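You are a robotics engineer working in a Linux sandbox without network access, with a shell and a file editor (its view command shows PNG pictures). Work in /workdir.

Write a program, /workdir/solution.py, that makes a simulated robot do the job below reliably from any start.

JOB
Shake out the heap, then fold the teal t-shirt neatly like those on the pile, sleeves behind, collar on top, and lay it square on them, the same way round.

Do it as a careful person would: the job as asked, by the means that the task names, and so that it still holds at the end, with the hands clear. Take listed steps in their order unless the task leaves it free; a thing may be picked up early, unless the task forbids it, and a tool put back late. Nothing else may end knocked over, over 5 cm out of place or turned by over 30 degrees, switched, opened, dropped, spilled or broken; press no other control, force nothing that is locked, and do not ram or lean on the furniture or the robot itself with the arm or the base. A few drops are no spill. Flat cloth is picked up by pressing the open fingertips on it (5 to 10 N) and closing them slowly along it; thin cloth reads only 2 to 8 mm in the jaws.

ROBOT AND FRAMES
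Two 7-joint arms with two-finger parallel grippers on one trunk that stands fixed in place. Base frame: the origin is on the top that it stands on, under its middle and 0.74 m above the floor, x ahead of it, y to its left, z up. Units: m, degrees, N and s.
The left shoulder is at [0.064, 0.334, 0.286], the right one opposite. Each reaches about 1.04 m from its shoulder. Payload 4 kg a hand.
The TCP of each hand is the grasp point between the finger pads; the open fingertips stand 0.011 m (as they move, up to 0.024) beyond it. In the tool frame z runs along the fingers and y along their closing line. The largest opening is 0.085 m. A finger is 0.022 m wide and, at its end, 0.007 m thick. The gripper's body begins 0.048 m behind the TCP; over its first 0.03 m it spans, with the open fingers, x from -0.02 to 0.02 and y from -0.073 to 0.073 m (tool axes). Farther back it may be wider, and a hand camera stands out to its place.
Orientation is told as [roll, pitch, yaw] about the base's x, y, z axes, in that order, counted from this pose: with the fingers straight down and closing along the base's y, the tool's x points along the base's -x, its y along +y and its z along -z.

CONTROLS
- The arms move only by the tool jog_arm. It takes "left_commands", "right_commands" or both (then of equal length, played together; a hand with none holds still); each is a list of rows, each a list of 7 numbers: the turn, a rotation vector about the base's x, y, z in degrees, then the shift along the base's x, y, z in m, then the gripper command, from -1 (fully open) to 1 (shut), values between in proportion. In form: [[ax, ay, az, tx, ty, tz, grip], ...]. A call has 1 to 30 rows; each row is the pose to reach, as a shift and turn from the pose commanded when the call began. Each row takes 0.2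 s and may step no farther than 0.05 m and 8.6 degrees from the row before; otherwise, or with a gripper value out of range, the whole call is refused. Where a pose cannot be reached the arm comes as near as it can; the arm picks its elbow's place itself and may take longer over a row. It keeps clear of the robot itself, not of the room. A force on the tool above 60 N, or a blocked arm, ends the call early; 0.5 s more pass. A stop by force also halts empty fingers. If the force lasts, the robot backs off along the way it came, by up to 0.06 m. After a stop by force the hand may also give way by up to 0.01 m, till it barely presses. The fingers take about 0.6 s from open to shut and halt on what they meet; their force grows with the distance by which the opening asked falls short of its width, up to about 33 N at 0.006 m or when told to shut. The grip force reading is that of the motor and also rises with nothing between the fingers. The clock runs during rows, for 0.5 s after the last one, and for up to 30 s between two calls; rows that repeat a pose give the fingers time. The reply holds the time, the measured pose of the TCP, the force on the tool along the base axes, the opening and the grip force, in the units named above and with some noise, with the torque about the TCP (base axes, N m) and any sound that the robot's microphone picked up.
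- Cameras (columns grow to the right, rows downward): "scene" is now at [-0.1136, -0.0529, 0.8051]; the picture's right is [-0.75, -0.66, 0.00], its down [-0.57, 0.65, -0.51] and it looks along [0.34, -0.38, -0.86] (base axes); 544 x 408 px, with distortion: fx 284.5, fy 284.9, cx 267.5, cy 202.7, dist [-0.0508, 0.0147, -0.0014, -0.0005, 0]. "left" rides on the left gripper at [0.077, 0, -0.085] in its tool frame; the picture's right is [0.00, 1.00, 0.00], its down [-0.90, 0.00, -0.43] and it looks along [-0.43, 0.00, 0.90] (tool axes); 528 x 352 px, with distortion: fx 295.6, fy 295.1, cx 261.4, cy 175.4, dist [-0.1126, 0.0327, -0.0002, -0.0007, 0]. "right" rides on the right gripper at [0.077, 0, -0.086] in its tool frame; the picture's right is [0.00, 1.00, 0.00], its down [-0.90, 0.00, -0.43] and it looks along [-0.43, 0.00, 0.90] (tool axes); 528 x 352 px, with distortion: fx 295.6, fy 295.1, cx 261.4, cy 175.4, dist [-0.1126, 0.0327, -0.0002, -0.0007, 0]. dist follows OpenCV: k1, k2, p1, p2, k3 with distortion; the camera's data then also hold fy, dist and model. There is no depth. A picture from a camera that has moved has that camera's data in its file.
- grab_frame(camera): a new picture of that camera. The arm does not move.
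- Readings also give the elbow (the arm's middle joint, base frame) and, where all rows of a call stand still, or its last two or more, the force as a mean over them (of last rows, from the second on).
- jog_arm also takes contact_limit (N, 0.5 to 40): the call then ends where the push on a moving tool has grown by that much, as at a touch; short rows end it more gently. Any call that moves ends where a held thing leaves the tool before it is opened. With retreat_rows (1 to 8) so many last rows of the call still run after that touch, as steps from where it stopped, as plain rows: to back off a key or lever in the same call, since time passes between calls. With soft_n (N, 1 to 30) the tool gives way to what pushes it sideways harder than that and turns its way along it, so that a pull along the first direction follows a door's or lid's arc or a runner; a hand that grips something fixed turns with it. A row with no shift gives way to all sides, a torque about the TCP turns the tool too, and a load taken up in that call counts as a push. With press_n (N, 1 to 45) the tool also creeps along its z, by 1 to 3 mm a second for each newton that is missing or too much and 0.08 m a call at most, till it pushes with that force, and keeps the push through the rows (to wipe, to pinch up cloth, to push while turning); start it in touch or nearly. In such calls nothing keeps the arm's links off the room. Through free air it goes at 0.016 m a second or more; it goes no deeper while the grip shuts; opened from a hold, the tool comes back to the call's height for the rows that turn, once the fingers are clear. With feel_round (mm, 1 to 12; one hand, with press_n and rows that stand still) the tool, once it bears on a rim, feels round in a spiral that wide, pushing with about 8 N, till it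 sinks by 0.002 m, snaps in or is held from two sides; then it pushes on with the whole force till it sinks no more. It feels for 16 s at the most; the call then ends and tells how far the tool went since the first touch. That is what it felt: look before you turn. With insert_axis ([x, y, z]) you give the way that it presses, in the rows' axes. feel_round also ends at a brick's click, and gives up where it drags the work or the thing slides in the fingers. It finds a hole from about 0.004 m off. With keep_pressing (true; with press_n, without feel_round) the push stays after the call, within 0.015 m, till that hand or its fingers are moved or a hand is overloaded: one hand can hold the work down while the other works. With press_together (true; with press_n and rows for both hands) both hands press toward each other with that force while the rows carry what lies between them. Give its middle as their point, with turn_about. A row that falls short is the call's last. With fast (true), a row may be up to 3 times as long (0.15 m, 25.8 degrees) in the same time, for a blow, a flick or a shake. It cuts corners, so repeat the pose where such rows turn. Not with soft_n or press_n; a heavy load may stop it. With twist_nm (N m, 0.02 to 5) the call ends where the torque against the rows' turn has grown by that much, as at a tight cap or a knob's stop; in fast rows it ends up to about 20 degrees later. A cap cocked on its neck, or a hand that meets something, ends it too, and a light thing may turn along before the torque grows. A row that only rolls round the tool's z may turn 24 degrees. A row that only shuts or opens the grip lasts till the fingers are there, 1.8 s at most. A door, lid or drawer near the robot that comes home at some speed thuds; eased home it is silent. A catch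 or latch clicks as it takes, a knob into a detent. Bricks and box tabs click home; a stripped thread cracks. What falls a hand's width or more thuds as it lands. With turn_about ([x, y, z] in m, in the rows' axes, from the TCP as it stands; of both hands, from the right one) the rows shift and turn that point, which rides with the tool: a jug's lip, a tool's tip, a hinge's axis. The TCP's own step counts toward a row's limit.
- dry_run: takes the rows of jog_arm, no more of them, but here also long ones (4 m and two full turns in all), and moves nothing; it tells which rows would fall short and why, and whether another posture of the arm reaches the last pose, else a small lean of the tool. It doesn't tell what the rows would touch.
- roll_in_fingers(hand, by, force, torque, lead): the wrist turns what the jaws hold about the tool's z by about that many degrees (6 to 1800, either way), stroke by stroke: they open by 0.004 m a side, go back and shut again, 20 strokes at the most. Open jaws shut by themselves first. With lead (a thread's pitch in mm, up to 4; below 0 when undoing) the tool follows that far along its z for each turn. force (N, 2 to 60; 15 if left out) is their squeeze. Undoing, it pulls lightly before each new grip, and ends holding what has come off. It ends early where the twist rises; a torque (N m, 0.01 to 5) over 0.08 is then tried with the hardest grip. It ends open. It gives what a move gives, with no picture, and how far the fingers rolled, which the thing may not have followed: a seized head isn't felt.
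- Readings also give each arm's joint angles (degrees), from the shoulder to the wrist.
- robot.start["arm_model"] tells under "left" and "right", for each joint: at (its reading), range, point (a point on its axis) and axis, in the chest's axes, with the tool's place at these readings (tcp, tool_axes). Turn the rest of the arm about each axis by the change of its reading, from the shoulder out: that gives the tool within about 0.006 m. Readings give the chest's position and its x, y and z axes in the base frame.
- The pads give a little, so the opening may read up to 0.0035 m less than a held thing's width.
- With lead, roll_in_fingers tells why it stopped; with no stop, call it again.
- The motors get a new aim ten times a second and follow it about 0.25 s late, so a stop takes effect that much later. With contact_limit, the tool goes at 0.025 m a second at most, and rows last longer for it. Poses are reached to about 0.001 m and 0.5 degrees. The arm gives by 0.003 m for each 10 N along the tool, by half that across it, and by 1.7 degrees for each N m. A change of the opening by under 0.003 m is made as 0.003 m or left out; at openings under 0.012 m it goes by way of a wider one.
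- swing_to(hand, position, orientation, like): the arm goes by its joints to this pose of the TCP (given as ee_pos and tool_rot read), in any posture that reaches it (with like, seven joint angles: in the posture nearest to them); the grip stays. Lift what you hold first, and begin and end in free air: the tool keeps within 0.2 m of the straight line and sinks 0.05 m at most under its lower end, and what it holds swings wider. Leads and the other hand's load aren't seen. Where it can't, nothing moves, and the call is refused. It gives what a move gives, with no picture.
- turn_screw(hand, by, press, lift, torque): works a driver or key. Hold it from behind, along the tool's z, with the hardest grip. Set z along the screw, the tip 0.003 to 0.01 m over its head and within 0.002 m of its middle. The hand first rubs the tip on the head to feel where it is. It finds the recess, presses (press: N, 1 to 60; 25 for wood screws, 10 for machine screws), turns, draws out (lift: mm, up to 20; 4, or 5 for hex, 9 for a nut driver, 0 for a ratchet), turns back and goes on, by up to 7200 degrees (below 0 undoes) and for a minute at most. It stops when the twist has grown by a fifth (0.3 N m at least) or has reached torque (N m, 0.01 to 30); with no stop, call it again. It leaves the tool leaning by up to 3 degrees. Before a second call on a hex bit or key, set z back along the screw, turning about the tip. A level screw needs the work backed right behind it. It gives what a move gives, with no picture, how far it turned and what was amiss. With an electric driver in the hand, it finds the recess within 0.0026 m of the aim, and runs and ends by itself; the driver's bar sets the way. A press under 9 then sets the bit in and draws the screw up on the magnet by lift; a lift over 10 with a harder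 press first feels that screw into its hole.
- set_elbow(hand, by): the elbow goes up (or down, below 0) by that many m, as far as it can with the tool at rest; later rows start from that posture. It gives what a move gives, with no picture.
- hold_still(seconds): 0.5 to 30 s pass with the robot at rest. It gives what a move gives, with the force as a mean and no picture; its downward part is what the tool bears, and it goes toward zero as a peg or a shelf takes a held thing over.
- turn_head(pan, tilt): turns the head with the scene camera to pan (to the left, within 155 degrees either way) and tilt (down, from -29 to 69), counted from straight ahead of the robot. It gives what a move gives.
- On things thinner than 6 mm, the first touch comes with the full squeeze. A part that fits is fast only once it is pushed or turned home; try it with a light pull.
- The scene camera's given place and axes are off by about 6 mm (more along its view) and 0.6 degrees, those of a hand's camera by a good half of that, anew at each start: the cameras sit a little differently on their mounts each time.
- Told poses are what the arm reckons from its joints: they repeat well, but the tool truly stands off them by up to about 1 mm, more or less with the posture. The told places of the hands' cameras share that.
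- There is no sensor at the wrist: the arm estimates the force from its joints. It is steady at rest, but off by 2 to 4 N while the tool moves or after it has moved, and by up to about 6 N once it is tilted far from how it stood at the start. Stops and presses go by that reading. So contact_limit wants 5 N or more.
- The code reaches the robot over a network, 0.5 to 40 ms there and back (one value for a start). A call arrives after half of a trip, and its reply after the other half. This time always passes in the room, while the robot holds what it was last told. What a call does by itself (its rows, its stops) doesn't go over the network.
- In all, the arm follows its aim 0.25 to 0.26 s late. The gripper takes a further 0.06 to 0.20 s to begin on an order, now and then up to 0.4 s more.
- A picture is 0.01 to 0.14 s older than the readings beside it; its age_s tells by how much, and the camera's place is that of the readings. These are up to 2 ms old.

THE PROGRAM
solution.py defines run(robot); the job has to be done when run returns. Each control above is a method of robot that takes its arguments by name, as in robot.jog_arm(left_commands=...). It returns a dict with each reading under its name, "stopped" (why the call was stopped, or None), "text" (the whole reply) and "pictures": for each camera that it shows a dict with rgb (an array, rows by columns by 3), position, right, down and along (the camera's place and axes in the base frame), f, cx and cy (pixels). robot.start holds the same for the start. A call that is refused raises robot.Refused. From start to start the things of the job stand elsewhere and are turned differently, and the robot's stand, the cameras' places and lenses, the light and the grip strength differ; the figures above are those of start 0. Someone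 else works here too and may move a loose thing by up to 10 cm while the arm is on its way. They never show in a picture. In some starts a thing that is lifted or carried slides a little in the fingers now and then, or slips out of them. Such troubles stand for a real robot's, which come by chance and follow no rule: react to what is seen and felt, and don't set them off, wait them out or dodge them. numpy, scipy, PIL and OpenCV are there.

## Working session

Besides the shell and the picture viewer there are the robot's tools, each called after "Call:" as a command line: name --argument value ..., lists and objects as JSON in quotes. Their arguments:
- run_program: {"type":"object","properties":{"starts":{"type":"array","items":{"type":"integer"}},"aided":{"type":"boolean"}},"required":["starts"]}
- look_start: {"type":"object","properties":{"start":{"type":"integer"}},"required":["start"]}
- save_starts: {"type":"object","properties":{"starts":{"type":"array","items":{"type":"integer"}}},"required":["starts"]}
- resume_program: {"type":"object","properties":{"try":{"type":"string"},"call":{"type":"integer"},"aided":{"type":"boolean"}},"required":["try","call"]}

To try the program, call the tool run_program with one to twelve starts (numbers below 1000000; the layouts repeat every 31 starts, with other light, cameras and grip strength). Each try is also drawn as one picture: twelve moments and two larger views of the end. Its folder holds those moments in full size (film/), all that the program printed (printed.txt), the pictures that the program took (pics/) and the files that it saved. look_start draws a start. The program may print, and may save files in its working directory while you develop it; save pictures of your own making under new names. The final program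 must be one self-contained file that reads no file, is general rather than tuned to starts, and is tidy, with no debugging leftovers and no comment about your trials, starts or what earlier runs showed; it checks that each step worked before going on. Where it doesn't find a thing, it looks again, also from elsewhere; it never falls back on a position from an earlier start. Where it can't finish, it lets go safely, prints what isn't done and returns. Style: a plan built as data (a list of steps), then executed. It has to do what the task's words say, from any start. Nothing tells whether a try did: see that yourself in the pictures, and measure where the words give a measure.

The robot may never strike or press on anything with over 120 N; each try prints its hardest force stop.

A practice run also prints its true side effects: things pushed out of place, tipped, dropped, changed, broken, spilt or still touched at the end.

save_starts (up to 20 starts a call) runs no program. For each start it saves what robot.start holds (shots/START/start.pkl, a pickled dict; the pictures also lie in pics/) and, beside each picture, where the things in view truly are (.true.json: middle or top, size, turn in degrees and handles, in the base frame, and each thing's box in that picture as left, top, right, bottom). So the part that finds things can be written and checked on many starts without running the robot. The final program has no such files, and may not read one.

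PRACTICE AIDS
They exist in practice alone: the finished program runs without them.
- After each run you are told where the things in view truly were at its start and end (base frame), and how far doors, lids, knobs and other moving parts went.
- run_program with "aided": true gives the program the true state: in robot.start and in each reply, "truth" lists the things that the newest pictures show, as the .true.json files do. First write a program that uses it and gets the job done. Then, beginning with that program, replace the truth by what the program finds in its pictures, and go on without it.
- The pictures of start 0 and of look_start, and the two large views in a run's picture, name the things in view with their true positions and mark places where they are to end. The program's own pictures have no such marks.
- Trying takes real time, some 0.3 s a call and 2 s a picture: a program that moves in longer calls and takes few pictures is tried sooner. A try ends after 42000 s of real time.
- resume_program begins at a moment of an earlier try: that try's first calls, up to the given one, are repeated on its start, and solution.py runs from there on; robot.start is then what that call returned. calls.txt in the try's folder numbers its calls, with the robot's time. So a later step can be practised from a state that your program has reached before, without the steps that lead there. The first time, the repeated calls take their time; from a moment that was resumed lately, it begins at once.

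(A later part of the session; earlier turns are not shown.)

View /workdir/pics/v.png

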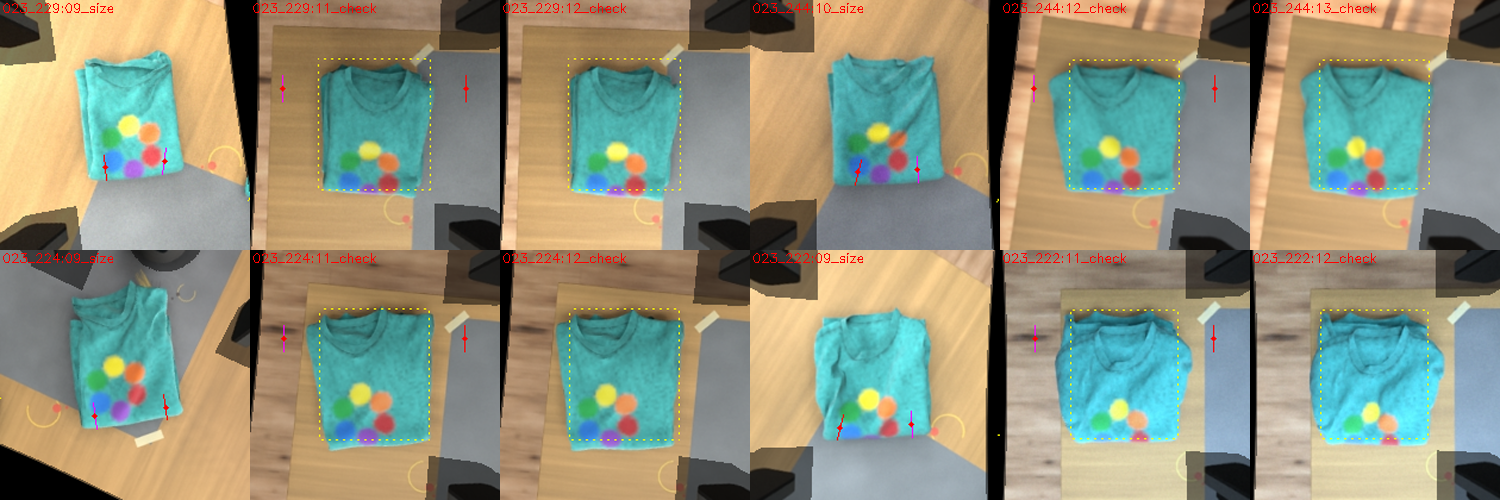

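```bash
cd /workdir; ls; ls runs | tail -30; wc -l src/*.py | tail -40; cat src/build.sh
```

```text
dev
old
pics
runs
shots
solution.py
src
start0
031_start454
031_start455
031_start456
031_start460
031_start468
031_start481
032_start497
032_start501
032_start502
032_start504
032_start505
032_start508
032_start509
032_start515
032_start516
032_start517
032_start522
032_start524
033_start534
033_start535
033_start536
033_start537
033_start539
033_start540
033_start544
033_start547
033_start550
033_start551
033_start552
033_start554
    95 src/a_head.py
   225 src/b_arm.py
   280 src/c_robot.py
   271 src/d_vision.py
   409 src/e_routes.py
   529 src/f_steps.py
    71 src/g_plan.py
    14 src/t_lib.py
   125 src/t_mock.py
    15 src/t_plan.py
    21 src/t_state.py
     0 src/v0.py
    38 src/v1.py
     8 src/v10.py
    26 src/v11.py
     4 src/v12.py
     1 src/v13.py
     1 src/v14.py
     1 src/v15.py
     3 src/v16.py
     1 src/v17.py
     4 src/v18.py
    27 src/v19.py
     9 src/v2.py
    16 src/v3.py
     8 src/v4.py
    13 src/v5.py
    17 src/v6.py
    10 src/v7.py
    12 src/v8.py
    19 src/v9.py
   147 src/z_dev.py
  2420 total
#!/bin/bash
# build.sh            -> clean solution.py ; build.sh dev [variant.py] -> with logging
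cd /workdir/src
cat a_head.py b_arm.py c_robot.py d_vision.py e_routes.py f_steps.py g_plan.py > /tmp/sol.py
if [ "$1" = dev ]; then
python3 - "$2" <<'P'
import sys
ids=open('/workdir/dev/piles.py').read().split('\n')[0][4:]
open('/tmp/sol.py','a').write(open('z_dev.py').read().replace('@IDS@',ids)+(open(sys.argv[1]).read() if sys.argv[1] else ''))
P
fi
cp /tmp/sol.py ../solution.py; python3 -m py_compile ../solution.py && wc -l ../solution.py; rm -rf ../__pycache__
```

```bash
cd /workdir/src; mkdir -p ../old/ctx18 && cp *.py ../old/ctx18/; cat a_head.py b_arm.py
```

```text
"""Shake out a t-shirt, fold it like those on the pile and lay it on them.

Lengths are in metres and angles in degrees, in the robot's base frame.
"""
import itertools
from contextlib import suppress
from dataclasses import dataclass, field, replace
from functools import cached_property
from math import ceil

import cv2
import numpy as np
from scipy import ndimage
from scipy.spatial.transform import Rotation

HANDS = ('left', 'right')
UP = np.array([0.0, 0.0, 1.0])


class Trouble(Exception):
    """A step didn't work; `then` names the step to go on with."""

    def __init__(self, why, then=None):
        super().__init__(why)
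        self.then = then


class Missed(Trouble):
    """A pinch caught nothing; the cloth still lies much as it did."""


# ---------------------------------------------------------------- geometry

def norm(v):
    return np.linalg.norm(v, axis=-1)


def unit(v):
    return v / np.maximum(norm(v), 1e-9)[..., None]


def heading(angle):
    return np.stack([np.cos(np.radians(angle)), np.sin(np.radians(angle))], -1)


def bearing(v):
    return np.degrees(np.arctan2(v[..., 1], v[..., 0]))


def wrap(angle):
    return (angle + 180) % 360 - 180


def lifted(xy, z):
    """Points of the table plane, given a height."""
    xy = np.asarray(xy, float)
    return np.concatenate([xy, np.broadcast_to(z, xy.shape[:-1])[..., None]], -1)


def ring(middle, radius):
    return middle + radius * heading(np.arange(0, 360, 30))


@dataclass
class Frame:
    """Axes on the table: s runs along the angle, t to the left of it."""
    origin: np.ndarray
    angle: float

    def at(self, s, t=0.0):
        s, t = np.asarray(s)[..., None], np.asarray(t)[..., None]
        return self.origin + s * heading(self.angle) + t * heading(self.angle + 90)

    def of(self, xy):
        d = xy - self.origin
        return (d * heading(self.angle)).sum(-1), (d * heading(self.angle + 90)).sum(-1)


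@dataclass
class Box(Frame):
    """A rectangle about its origin, with the height of its top."""
    length: float
    width: float
    top: float = 0.0

    def outside(self, xy):
        """How far points lie outside the edges; below 0 inside."""
        s, t = self.of(xy)
        return np.maximum(np.abs(s) - self.length / 2, np.abs(t) - self.width / 2)

    def within(self, xy, margin):
        """The nearest point that lies so far inside the edges."""
        most = np.array([self.length, self.width]) / 2 - margin
        return self.at(*np.clip(self.of(xy), -most, most))


# ---------------------------------------------------------------- arm model
# A pose is [x, y, z, yaw, lean x, lean y]: the TCP of the upright hand, the side that its
# camera is on (the fingers close across it) and the angle by which it leans on its fingertips.

SHOULDER = {'left': np.array([0.06, 0.33, 0.286]), 'right': np.array([0.06, -0.33, 0.286])}
UPPER_ARM, FOREARM, HAND_LENGTH = 0.421, 0.314, 0.3095
FINGERTIPS = 0.018                          # where they hold cloth, beyond the TCP
HAND_CAMERA = np.array([0.077, 0.0, -0.085])
HAND_CAMERA_AXES = np.array([[0, 1, 0], [-0.9, 0, -0.43], [-0.43, 0, 0.9]]).T
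HAND_BALLS = np.array([                     # x, y, z in the tool frame, and radius
    [0, 0.018, 0, 0.014], [0, -0.018, 0, 0.014], [0, 0.036, -0.058, 0.026],
    [0, -0.036, -0.058, 0.026], [0.083, 0, -0.097, 0.032], [0, 0, -0.11, 0.045],
    [0, 0, -0.175, 0.047], [0, 0, -0.24, 0.047], [0, 0, -0.31, 0.052]])
ALONG_FOREARM, ALONG_UPPER_ARM = np.arange(1, 5)[:, None] / 4, np.arange(1, 6)[:, None] / 5
ARM_RADII = np.r_[HAND_BALLS[:, 3], np.full(9, 0.053)]
WARY_RADII = np.r_[HAND_BALLS[:, 3], np.full(9, 0.068)]     # the elbows may drift
POSTS = np.array([[0, 0, 0.057], [0.06, 0.33, 0.048], [0.06, -0.33, 0.048]])    # x, y, radius
BODY_BALLS = np.array(
    [[0, 0, z, 0.058] for z in (0.02, 0.07, 0.12)]
    + [[-0.27 * (z - 0.14), 0, z, 0.04] for z in np.arange(0.19, 0.85, 0.08)]
    + [[x, y, z, 0.061] for x, y, _ in POSTS[1:] for z in (0.03, 0.09, 0.15, 0.21)])
BALKED = {hand: [] for hand in HANDS}       # the balls of each arm at poses that it didn't reach

LEANS = {
    'fixed': np.zeros((1, 2)),
    'pinch': np.arange(-30, 31, 6)[:, None] * np.array([1.0, 0.0]),     # both tips stay level
    'free': np.vstack([np.zeros((1, 2))] + [
        size * heading(np.arange(count) * 360 / count)
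        for size, count in ((11, 8), (22, 8), (35, 12), (50, 12))])}
TOO_HARD = 20.0


@dataclass
class Key:
    """A waypoint of one hand; `freedom` and `slack` tell how its lean and yaw may vary."""
    point: np.ndarray
    yaw: float
    gap: float = 0.0
    lean: np.ndarray = field(default_factory=lambda: np.zeros(2))
    freedom: str = 'free'
    slack: float = 0.0
    step: float = 0.045
    slide: np.ndarray = field(default_factory=lambda: np.zeros(2))     # while the fingers shut
    stiff: float = 0.0      # how far beyond the fingertips the held cloth follows their lean
    sense: float = 1.0      # -1 once that cloth is turned over, which mirrors a pinch that is askew


def tool_axes(pose):
    """The tool's axes, as the columns of a matrix."""
    c, s = np.moveaxis(heading(pose[..., 3]), -1, 0)
    o = np.zeros_like(c)
    upright = np.stack([c, s, o, s, -c, o, o, o, o - 1], -1).reshape(c.shape + (3, 3))
    tilt = np.radians(np.stack([-pose[..., 5], pose[..., 4], o], -1)).reshape(-1, 3)
    return Rotation.from_rotvec(tilt).as_matrix().reshape(upright.shape) @ upright


def tcp_shift(axes):
    """How far the TCP moves as the hand leans over."""
    return -FINGERTIPS * (axes[..., 2] + UP)


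def tcp_of(pose):
    return pose[..., :3] + tcp_shift(tool_axes(pose))


def ramp(value, easy, limit):
    """A cost that starts at `easy`, is 1 at `limit` and rises steeply beyond it."""
    v = np.maximum((value - easy) / (limit - easy), 0)
    return np.minimum(v, 1) ** 2 + 3 * TOO_HARD * np.maximum(v - 1, 0)


def gap_between(balls, radii, others, other_radii):
    """The least distance between two sets of balls."""
    square = ((balls ** 2).sum(-1)[..., None] + (others ** 2).sum(-1)[..., None, :]
              - 2 * balls @ np.swapaxes(others, -1, -2))
    return (np.sqrt(np.maximum(square, 0)) - radii[:, None] - other_radii).min((-1, -2))


class Arm:
    """One arm, elbow up, at an array of poses."""

    def __init__(self, hand, pose):
        axes, shoulder = tool_axes(pose), SHOULDER[hand]
        tcp = pose[..., :3] + tcp_shift(axes)
        wrist = tcp - HAND_LENGTH * axes[..., 2]
        self.span = norm(wrist - shoulder)
        self.radius = norm((wrist - shoulder)[..., :2])
        out = unit(wrist - shoulder)
        d = np.clip(self.span, 0.12, UPPER_ARM + FOREARM - 1e-3)[..., None]
        foot = (UPPER_ARM ** 2 - FOREARM ** 2 + d * d) / (2 * d)
        rise = np.sqrt(np.maximum(UPPER_ARM ** 2 - foot ** 2, 0))
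        self.elbow = shoulder + foot * out + rise * unit(UP - out * out[..., 2:])
        along = (unit(wrist - self.elbow) * axes[..., 2]).sum(-1)
        self.bend = np.degrees(np.arccos(np.clip(along, -1, 1)))
        side = np.cross(UP, out)
        self.twist = np.degrees(np.arctan2((side * axes[..., 0]).sum(-1),
                                           -(side * axes[..., 1]).sum(-1)))
        self.hand, self.shoulder, self.wrist, self.fingers = hand, shoulder, wrist, axes[..., 2]
        self.lean = norm(pose[..., 4:6])
        wrist, elbow = wrist[..., None, :], self.elbow[..., None, :]
        self.balls = np.concatenate([
            tcp[..., None, :] + HAND_BALLS[:, :3] @ np.swapaxes(axes, -1, -2),
            wrist + ALONG_FOREARM * (elbow - wrist),
            elbow + ALONG_UPPER_ARM * (shoulder - elbow)], -2)

    def joints(self):
        """The joint angles, from the shoulder to the wrist, but for a lean to the side."""
        mirror, way = np.sign(self.shoulder[1]), bearing(self.wrist - self.shoulder)
        links = np.array([self.elbow - self.shoulder, self.wrist - self.elbow, self.fingers])
        tilts = np.degrees(np.arctan2(links[:, :2] @ heading(way), links[:, 2]))
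        shoulder, elbow, wrist = wrap(np.diff(tilts, prepend=0))
        return [-mirror * way, shoulder, 0, elbow, 0, wrist, -mirror * self.twist]

    def strain(self, pile=None):
        """The cost of nearing a joint's end, the robot's body, the table or the pile."""
        body = gap_between(self.balls[..., :-4, :], ARM_RADII[:-4],
                           BODY_BALLS[:, :3], BODY_BALLS[:, 3])
        own = norm(self.balls[..., :7, :] - self.shoulder) - ARM_RADII[:7] - 0.07
        low, radii = self.balls[..., 2:6, :], ARM_RADII[2:6]
        ground = low[..., 2] - radii
        if pile is not None:
            ground = np.minimum(ground, np.maximum(ground - pile.top,
                                                   pile.outside(low[..., :2]) - radii))
        return (ramp(self.span, 0.30, 0.262) + ramp(self.span, 0.66, 0.715)
                + ramp(self.bend, 100, 113) + ramp(self.radius, 0.25, 0.15)
                + ramp(np.abs(self.twist) + 0.4 * np.minimum(self.lean, 35), 122, 165)
                + ramp(body, 0.04, 0.012) + ramp(own.min(-1), 0.08, 0.03)
                + ramp(ground.min(-1), 0.025, 0.006)
                + TOO_HARD * sum(norm(self.balls - balls).max(-1) < 0.05 for balls in BALKED[self.hand]))

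    def crowding(self, balls):
        """The cost of nearing the other arm."""
        return ramp(gap_between(self.balls, WARY_RADII, balls, WARY_RADII), 0.055, 0.018)


class Choices:
    """The poses that one hand may take at each of its keys."""

    def __init__(self, hand, keys, turn, skew, pile):
        count = len(LEANS['free'])
        self.poses = np.zeros((len(keys), count, 6))
        extras = np.zeros((len(keys), count))
        moves = unit(np.diff([key.point[:2] for key in keys[:1] + keys], axis=0))
        for poses, extra, key, move in zip(self.poses, extras, keys, moves):
            leans = np.resize(LEANS[key.freedom], (count, 2))
            yaw = key.yaw + skew * key.slack
            poses[:, :4] = *key.point, yaw + turn
            poses[:, 4:] = Frame(key.lean, yaw).at(*leans.T)
            poses[:, :2] += key.stiff * np.sin(np.radians(poses[:, 4:] - key.lean))
            extra[:] = ((norm(leans) / (20 if key.freedom == 'pinch' else 50)) ** 2
                        + (skew * key.slack / 50) ** 2)
            if key.gap and key.freedom == 'free':       # fingers that point ahead would hook the cloth
                extra += 2 * ramp(-poses[:, 4:] @ move, 5, 28)
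        self.arm = Arm(hand, self.poses)
        self.cost = self.arm.strain(pile) + extras + ramp(norm(self.poses[..., 4:]), 55, 72)
        before, after = self.poses[:-1, :, None], self.poses[1:, None, :]
        free = np.array([key.freedom != 'pinch' for key in keys[1:]])[:, None, None]
        room = 15 + 170 * free * norm(after[..., :3] - before[..., :3])
        wanted = np.diff([key.lean for key in keys], axis=0)[:, None, None]
        jump = np.abs(self.arm.twist[1:, None, :] - self.arm.twist[:-1, :, None]) > 110
        sway = (norm(after[..., 4:] - before[..., 4:] - wanted) / room) ** 2
        self.change = sway + sway ** 2 / 2 + 5 * TOO_HARD * jump

    def best(self, other=None):
        """The cheapest chain of poses: its cost, the poses and the arm's balls."""
        cost = self.cost if other is None else self.cost + self.arm.crowding(other[:, None])
        total, back = cost[0], []
        for change, here in zip(self.change, cost[1:]):
            back.append((total[:, None] + change).argmin(0))
            total = (total[:, None] + change).min(0) + here
        chain = [total.argmin()]
        for step in reversed(back):
            chain.insert(0, step[chain[0]])
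        index = np.arange(len(chain)), chain
        return total.min(), self.poses[index], self.arm.balls[index]


@dataclass
class Route:
    """Keys of one or both hands, played together, and the poses chosen for them."""
    keys: dict
    poses: dict
    cost: float


def solve(keys, pile=None, turns=(0, 180)):
    """Choose each hand's camera side and leans so that the arms stay at ease and apart."""
    def cheapest_first(picks):
        return sorted(picks, key=lambda pick: sum(chain[0] for _, chain in pick))

    options = []
    for hand in keys:
        skews = (-1, -0.5, 0, 0.5, 1) if any(key.slack for key in keys[hand]) else (0,)
        sides = [[Choices(hand, keys[hand], turn, skew, pile) for skew in skews] for turn in turns]
        options.append([[(choice, choice.best()) for choice in side] for side in sides])
    best = Route(keys, {}, np.inf)
    for pick in cheapest_first(pick for sides in itertools.product(*options)
                               for pick in cheapest_first(itertools.product(*sides))[:7]):
        choices, alone = zip(*pick)
        least = sum(chain[0] for chain in alone)
        for first in range(len(pick)):      # the hand that gives way first
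            if least + 3 * first >= best.cost:
                break
            chains = list(alone)
            if len(pick) == 2:
                for i in (first, 1 - first, first, 1 - first):
                    chains[i] = choices[i].best(chains[1 - i][2])
            cost = sum(chain[0] for chain in chains)
            if len(pick) == 2 and cost < best.cost:     # they mustn't meet between two keys either
                one, other = (Arm(hand, (chain[1][1:] + chain[1][:-1]) / 2) for hand, chain in zip(keys, chains))
                cost += np.maximum(one.crowding(other.balls) - TOO_HARD / 2, 0).sum()
            if cost < best.cost:
                best = Route(keys, {hand: chain[1] for hand, chain in zip(keys, chains)}, cost)
    return best


def solve_either(tracks, pile=None):
    """Solve one or two tracks of keys, giving each to the hand that suits it best."""
    route = min((solve(dict(zip(hands, tracks)), pile)
                 for hands in itertools.permutations(HANDS, len(tracks))), key=lambda r: r.cost)
    if route.cost > 0.8 * TOO_HARD:         # then the fingers may close somewhat askew
        route = solve({hand: [replace(key, slack=30 * key.sense) for key in track]
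                       for hand, track in route.keys.items()}, pile)
    return route
```

```bash
cd /workdir/src; cat c_robot.py
```

```text
# ---------------------------------------------------------------- moving the robot

FULL_GAP = 0.085
HOVER = 0.17                # the least height at which an arm swings
PRESS, TOUCH, BUMP, FIRM_GRIP = 7.0, 8.0, 16.0, 12.0
EMPTY_GAP, CLOTH_GAP = 0.0008, 0.02     # between these, shut fingers hold cloth
SHUT_TIPS = 0.021           # how far the shut fingers, pressed, reach beyond the TCP


def grip_command(gap):
    return float(np.clip(1 - 2 * gap / FULL_GAP, -1, 1))


def other_hand(hand):
    return HANDS[1 - HANDS.index(hand)]


def stride(a, b, step, turn):
    """How many rows it takes from one pose to the next."""
    return max(norm(b[:3] - a[:3]) / step, norm(b[3:6] - a[3:6]) / turn)


def shaded(eye, points, balls, radii):
    """Which points some balls hide from an eye."""
    rays, offsets = unit(points - eye[..., None, :]), balls - eye[..., None, :]
    along = rays @ np.swapaxes(offsets, -1, -2)
    miss = (offsets ** 2).sum(-1)[..., None, :] - along ** 2
    return ((along > 0.15) & (miss < radii ** 2)).any(-1)


def view_poses(hand, points, heights=(0.38, 0.44, 0.5, 0.56)):
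    """Poses from which a hand's camera looks down on some points, and their costs."""
    middle = (points.min(0) + points.max(0)) / 2
    home = unit(SHOULDER[hand][:2] - middle)
    yaw, height, shift = (v.ravel() for v in np.meshgrid(
        np.arange(0, 360, 20), heights, (-0.07, 0, 0.07, 0.15, 0.25)))
    eye = lifted(middle + shift[:, None] * home, height)
    lean = np.degrees(np.arctan2(shift, height))[:, None] * home - 18 * heading(yaw)
    poses = np.c_[eye, yaw, lean]
    axes = tool_axes(poses)
    poses[:, :3] -= axes @ HAND_CAMERA + tcp_shift(axes)
    local = (lifted(points, 0.0) - eye[:, None]) @ axes @ HAND_CAMERA_AXES
    x, y = np.moveaxis(local[..., :2] / np.maximum(local[..., 2:], 1e-3), -1, 0)
    arm = Arm(hand, poses)
    hidden = ((np.abs(x) > 0.86) | (np.abs(y) > 0.56) | behind_fingers(x, y)
              | shaded(eye, lifted(points, 0.0), arm.balls, ARM_RADII))
    return poses, arm.strain() + 25 * hidden.mean(-1) + 7 * height + (shift / 0.09) ** 2


class Rig:
    """The robot, moved by poses and routes."""

    def __init__(self, robot):
        self.robot, self.state = robot, dict(robot.start)
        self.gap = {hand: self.state[hand + '_width'] for hand in HANDS}
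        self.camera_error = {}      # by how much each is off to its right and down, in effect

    def call(self, name, **arguments):
        try:
            reply = getattr(self.robot, name)(**arguments)
        except self.robot.Refused as refusal:
            raise Trouble(f'the robot refused a move ({refusal})') from refusal
        self.state.update(reply)
        return reply

    def axes(self, hand):
        turn = Rotation.from_euler('xyz', self.state[hand + '_tool_rot'], degrees=True)
        return turn.as_matrix() * [-1, 1, -1]

    def pose(self, hand):
        axes = self.axes(hand)
        lean = np.degrees(np.arccos(np.clip(-axes[2, 2], -1, 1))) * unit(-axes[:2, 2])
        pose = np.r_[self.state[hand + '_ee_pos'] - tcp_shift(axes), 0, lean]
        x, y, _ = axes[:, 0] @ tool_axes(pose)
        pose[3] = -np.degrees(np.arctan2(y, x))
        return pose

    def holds(self, hand):
        return self.gap[hand] == 0 and EMPTY_GAP < self.state[hand + '_width'] < CLOTH_GAP

    def play(self, rows, **options):
        """Play rows of pose and gap for one or both hands; tells why it stopped, if it did."""
        lead = 2                        # so many rows lead to the first one
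        while count := len(next(iter(rows.values()))):
            size, commands = ceil(count / ceil(count / (31 - lead))), {}
            for hand, track in rows.items():
                turn = Rotation.from_matrix(tool_axes(track[:size]) @ self.axes(hand).T)
                moves = np.c_[turn.as_rotvec(degrees=True), tcp_of(track[:size]) - self.state[hand + '_ee_pos'],
                              [grip_command(gap) for gap in track[:size, 6]]]
                lead_in = np.linspace(np.r_[np.zeros(6), moves[0, 6]], moves[0], lead + 1)[1:-1]
                commands[hand + '_commands'] = lead_in.tolist() + moves.tolist()
                self.gap[hand] = track[size - 1, 6]
            if stopped := self.call('jog_arm', **commands, **options)['stopped']:
                return stopped
            misses = np.max([norm(track[:size, :3] - self.pose(hand)[:3]) for hand, track in rows.items()], 0)
            if misses[-1] > 0.02:       # a row that falls short ends its call
                size, lead = misses.argmin() + 1, 4
            rows = {hand: track[size:] for hand, track in rows.items()}
        return None

    def arrive(self, rows, **options):
        stopped = self.play(rows, **options)
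        if stopped:
            raise Trouble(f'a move was stopped ({stopped})')
        for hand, track in rows.items():
            if norm(track[-1, :3] - self.pose(hand)[:3]) > 0.02:
                BALKED[hand].append(Arm(hand, track[-1, :6]).balls)
                raise Trouble(f'the {hand} hand fell short')

    def rows(self, route, first=0, last=None):
        """Rows from where the hands are through some keys of a route."""
        rows = {hand: [] for hand in route.keys}
        now = {hand: self.pose(hand) for hand in route.keys}
        for hand, pose in now.items():
            yaw = route.poses[hand][first, 3]
            pose[3] = yaw + wrap(pose[3] - yaw)
        for i in range(len(next(iter(route.keys.values()))))[first:last]:
            count = 1 + int(max(stride(now[hand], route.poses[hand][i], keys[i].step,
                                       155 * keys[i].step) for hand, keys in route.keys.items()))
            for hand, keys in route.keys.items():
                way = np.linspace(now[hand], route.poses[hand][i], count + 1)[1:]
                rows[hand] += [np.r_[pose, keys[i].gap] for pose in way]
                now[hand] = way[-1]
        return {hand: np.array(track) for hand, track in rows.items()}

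    def follow(self, route, first=0, last=None, **options):
        self.arrive(self.rows(route, first, last), **options)

    def rests(self, hand):
        """Poses at which an idle hand may wait, the present one first."""
        centre = SHOULDER[hand][:2]
        return np.array([self.pose(hand)] + [[*(centre + 0.38 * heading(way)), 0.27, way, 0, 0]
                                             for way in np.sign(centre[1]) * np.array([0, 30, 60, 90])])

    def rest_beside(self, hand, balls, extra=0.0):
        """The nearest rest that keeps a hand clear of the other arm's balls, and its cost."""
        rests = self.rests(hand)
        room = gap_between(Arm(hand, rests[:, None]).balls, ARM_RADII, balls, ARM_RADII).min(-1)
        cost = ramp(room, 0.14, 0.06) + ramp(rests[:, 2], 0.12, 0.09) + extra + 0.1 * np.arange(len(rests))
        return rests[cost.argmin()], cost.min()

    def elbow_drift(self, hand):
        return norm(Arm(hand, self.pose(hand)).elbow - self.state[hand + '_elbow'])

    def raise_elbows(self):
        """Undo the sideways drift that the elbows pick up as the wrists turn."""
        for hand in HANDS:
            if self.elbow_drift(hand) > 0.14:
                self.call('set_elbow', hand=hand, by=0.2)

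    def swing(self, hand, pose):
        """Take an empty hand to a pose by its joints, elbow up; tells whether the way was free."""
        if np.allclose(pose[:3], self.pose(hand)[:3], atol=0.003) and self.elbow_drift(hand) < 0.1:
            if np.allclose(tool_axes(pose), self.axes(hand), atol=0.02):
                return True
        turn = Rotation.from_matrix(tool_axes(pose) * [-1, 1, -1])
        try:
            self.call('swing_to', hand=hand, position=tcp_of(pose).tolist(),
                      orientation=turn.as_euler('xyz', degrees=True).tolist(),
                      like=np.array(Arm(hand, pose).joints()).tolist())
        except Trouble:
            return False
        return norm(pose[:3] - self.pose(hand)[:3]) < 0.02

    def travel(self, goals):
        """Take the empty hands to their goals in turn, by way of their rests if they would meet."""
        def crowded(hand):
            idle = other_hand(hand)
            return Arm(hand, goals[hand]).crowding(Arm(idle, self.pose(idle)).balls)
        for aside in ((), HANDS[:1], HANDS[1:], HANDS):
            for hand in aside:
                self.swing(hand, self.rests(hand)[2])
            first, second = sorted(HANDS, key=crowded)
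            if self.swing(first, goals[first]):
                if self.swing(second, goals[second]):
                    return True
            elif self.swing(second, goals[second]) and self.swing(first, goals[first]):
                return True
        return False

    def approach(self, route):
        """Go to a route's first keys; a hand with no part in it waits out of the way."""
        if route.cost > 4 * TOO_HARD:
            raise Trouble('the cloth lies where the hands cannot get at it')
        goals = {hand: poses[0] for hand, poses in route.poses.items()}
        for hand in set(HANDS) - set(goals):
            busy = other_hand(hand)
            goals[hand] = self.rest_beside(hand, Arm(busy, route.poses[busy]).balls)[0]
        if not self.travel(goals):
            raise Trouble("the arms are in each other's way")

    def work_fingers(self, hands, gaps, rise=0.0, **options):
        rows = [[0, 0, 0, 0, 0, rise, grip_command(gap)] for gap in gaps]
        self.call('jog_arm', **{hand + '_commands': rows for hand in hands}, **options)
        self.gap.update({hand: gaps[-1] for hand in hands})

    def pinch(self, route, firm=True):
        """Come down from a route's first keys, press the fingertips on the cloth and close."""
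        above = {hand: poses + np.r_[0.04 * UP, 0, 0, 0] for hand, poses in route.poses.items()}
        try:
            self.follow(replace(route, poses=above), 1, 2)
            self.follow(route, 1, 2, contact_limit=BUMP)
        except Trouble as trouble:
            raise Missed(str(trouble)) from trouble
        commands = {}
        for hand, keys in route.keys.items():
            shut = [[0, 0, 0, *keys[1].slide.tolist(), 0, 1]] * (2 if keys[1].slide.any() else 1)
            commands[hand + '_commands'] = [[0] * 6 + [grip_command(keys[1].gap)]] * 3 + shut
            self.gap[hand] = 0.0
        self.call('jog_arm', **commands, press_n=PRESS)
        weak = [hand for hand in route.keys if firm and self.state[hand + '_gripper_force'] < FIRM_GRIP]
        if weak:
            self.work_fingers(weak, [0.0, 0.011, 0.0], rise=0.004)
        for hand in route.keys:
            if not self.holds(hand):
                raise Missed(f'the {hand} hand caught no cloth')

    def feel_height(self, xy):
        """The height of what lies at a place, by a light touch of the shut fingers."""
        heights = (HOVER + 0.02, HOVER - 0.04, SHUT_TIPS + 0.005, HOVER + 0.02)
        route = min((solve_either([[Key(lifted(xy, z), yaw, freedom='pinch') for z in heights]])
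                     for yaw in (0, 45, 90, 135)), key=lambda option: option.cost)
        hand, = route.keys
        self.approach(route)
        self.work_fingers([hand], [0.0])
        self.follow(route, 1, 2)
        height = np.inf
        for _ in range(4):              # a stop counts once it comes twice at the same height
            before, touched = height, self.play(self.rows(route, 2, 3), contact_limit=TOUCH)
            height = self.pose(hand)[2] - SHUT_TIPS
            if not touched or before - height < 0.006:
                break
        self.follow(route, 3)
        return min(before, height + 0.002) if touched else 0.0

    def picture(self, camera):
        """A picture at rest; a hand's fingers are first opened to its sides."""
        if camera in HANDS:
            self.work_fingers([camera], [FULL_GAP])
        data = self.call('grab_frame', camera=camera)['pictures'][camera]
        balls = np.vstack([Arm(hand, self.pose(hand)).balls for hand in HANDS] + [BODY_BALLS[:, :3]])
        return Picture(data, balls, np.r_[ARM_RADII, ARM_RADII, BODY_BALLS[:, 3]], camera in HANDS,
                       self.camera_error.get(camera, (0.0, 0.0)))

    def calibrate(self, hand, xy):
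        """Find a hand camera's error from two looks at a place, with the hand turned round."""
        poses, cost = view_poses(hand, ring(xy, 0.12), heights=(0.5,))
        eyes = tcp_of(poses) + tool_axes(poses) @ HAND_CAMERA
        pairs = (cost[:, None] + cost + 8 * heading(poses[:, None, 3] - poses[:, 3])[..., 0]
                 + 1e4 * norm(eyes[:, None] - eyes))
        idle, views = other_hand(hand), []
        for i in np.unravel_index(pairs.argmin(), pairs.shape):
            if not self.travel({hand: poses[i], idle: self.rests(idle)[3]}):
                return
            views.append(TopView(self.picture(hand), Frame(xy, 0.0), half=0.24, cell=0.001))
        shift, likeness = views[1].shift_from(views[0])
        if likeness > 0.4:
            turned = (views[1].picture.axes - views[0].picture.axes)[:, :2]
            self.camera_error[hand] = np.linalg.lstsq(turned, lifted(shift, 0.0), rcond=None)[0]

    def stand_over(self, points, shun=None):
        """Bring the hand camera with the best view of some points above them; tells whose."""
        options = []
        for hand in HANDS:
            poses, cost = view_poses(hand, points)
            now = self.pose(hand)
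            cost = cost + norm(poses[:, :3] - now[:3]) + 6 * (hand == shun)
            cost += np.abs(Arm(hand, poses).twist - Arm(hand, now).twist) / 300
            idle, unlike = other_hand(hand), np.abs(wrap(poses[:, 3] - poses[cost.argmin(), 3])) > 50
            for i in (cost.argmin(), np.where(unlike, cost, np.inf).argmin()):
                eye = tcp_of(poses[i]) + tool_axes(poses[i]) @ HAND_CAMERA
                hidden = shaded(eye, lifted(points, 0.0), Arm(idle, self.rests(idle)).balls, ARM_RADII + 0.03)
                rest, more = self.rest_beside(idle, Arm(hand, poses[i, None]).balls, 30 * hidden.mean(-1))
                options.append((cost[i] + more, hand, {hand: poses[i], idle: rest}))
        for _, hand, goals in sorted(options, key=lambda option: option[0]):
            if self.travel(goals):
                return hand
        raise Trouble("neither hand gets over the cloth to look at it")
```

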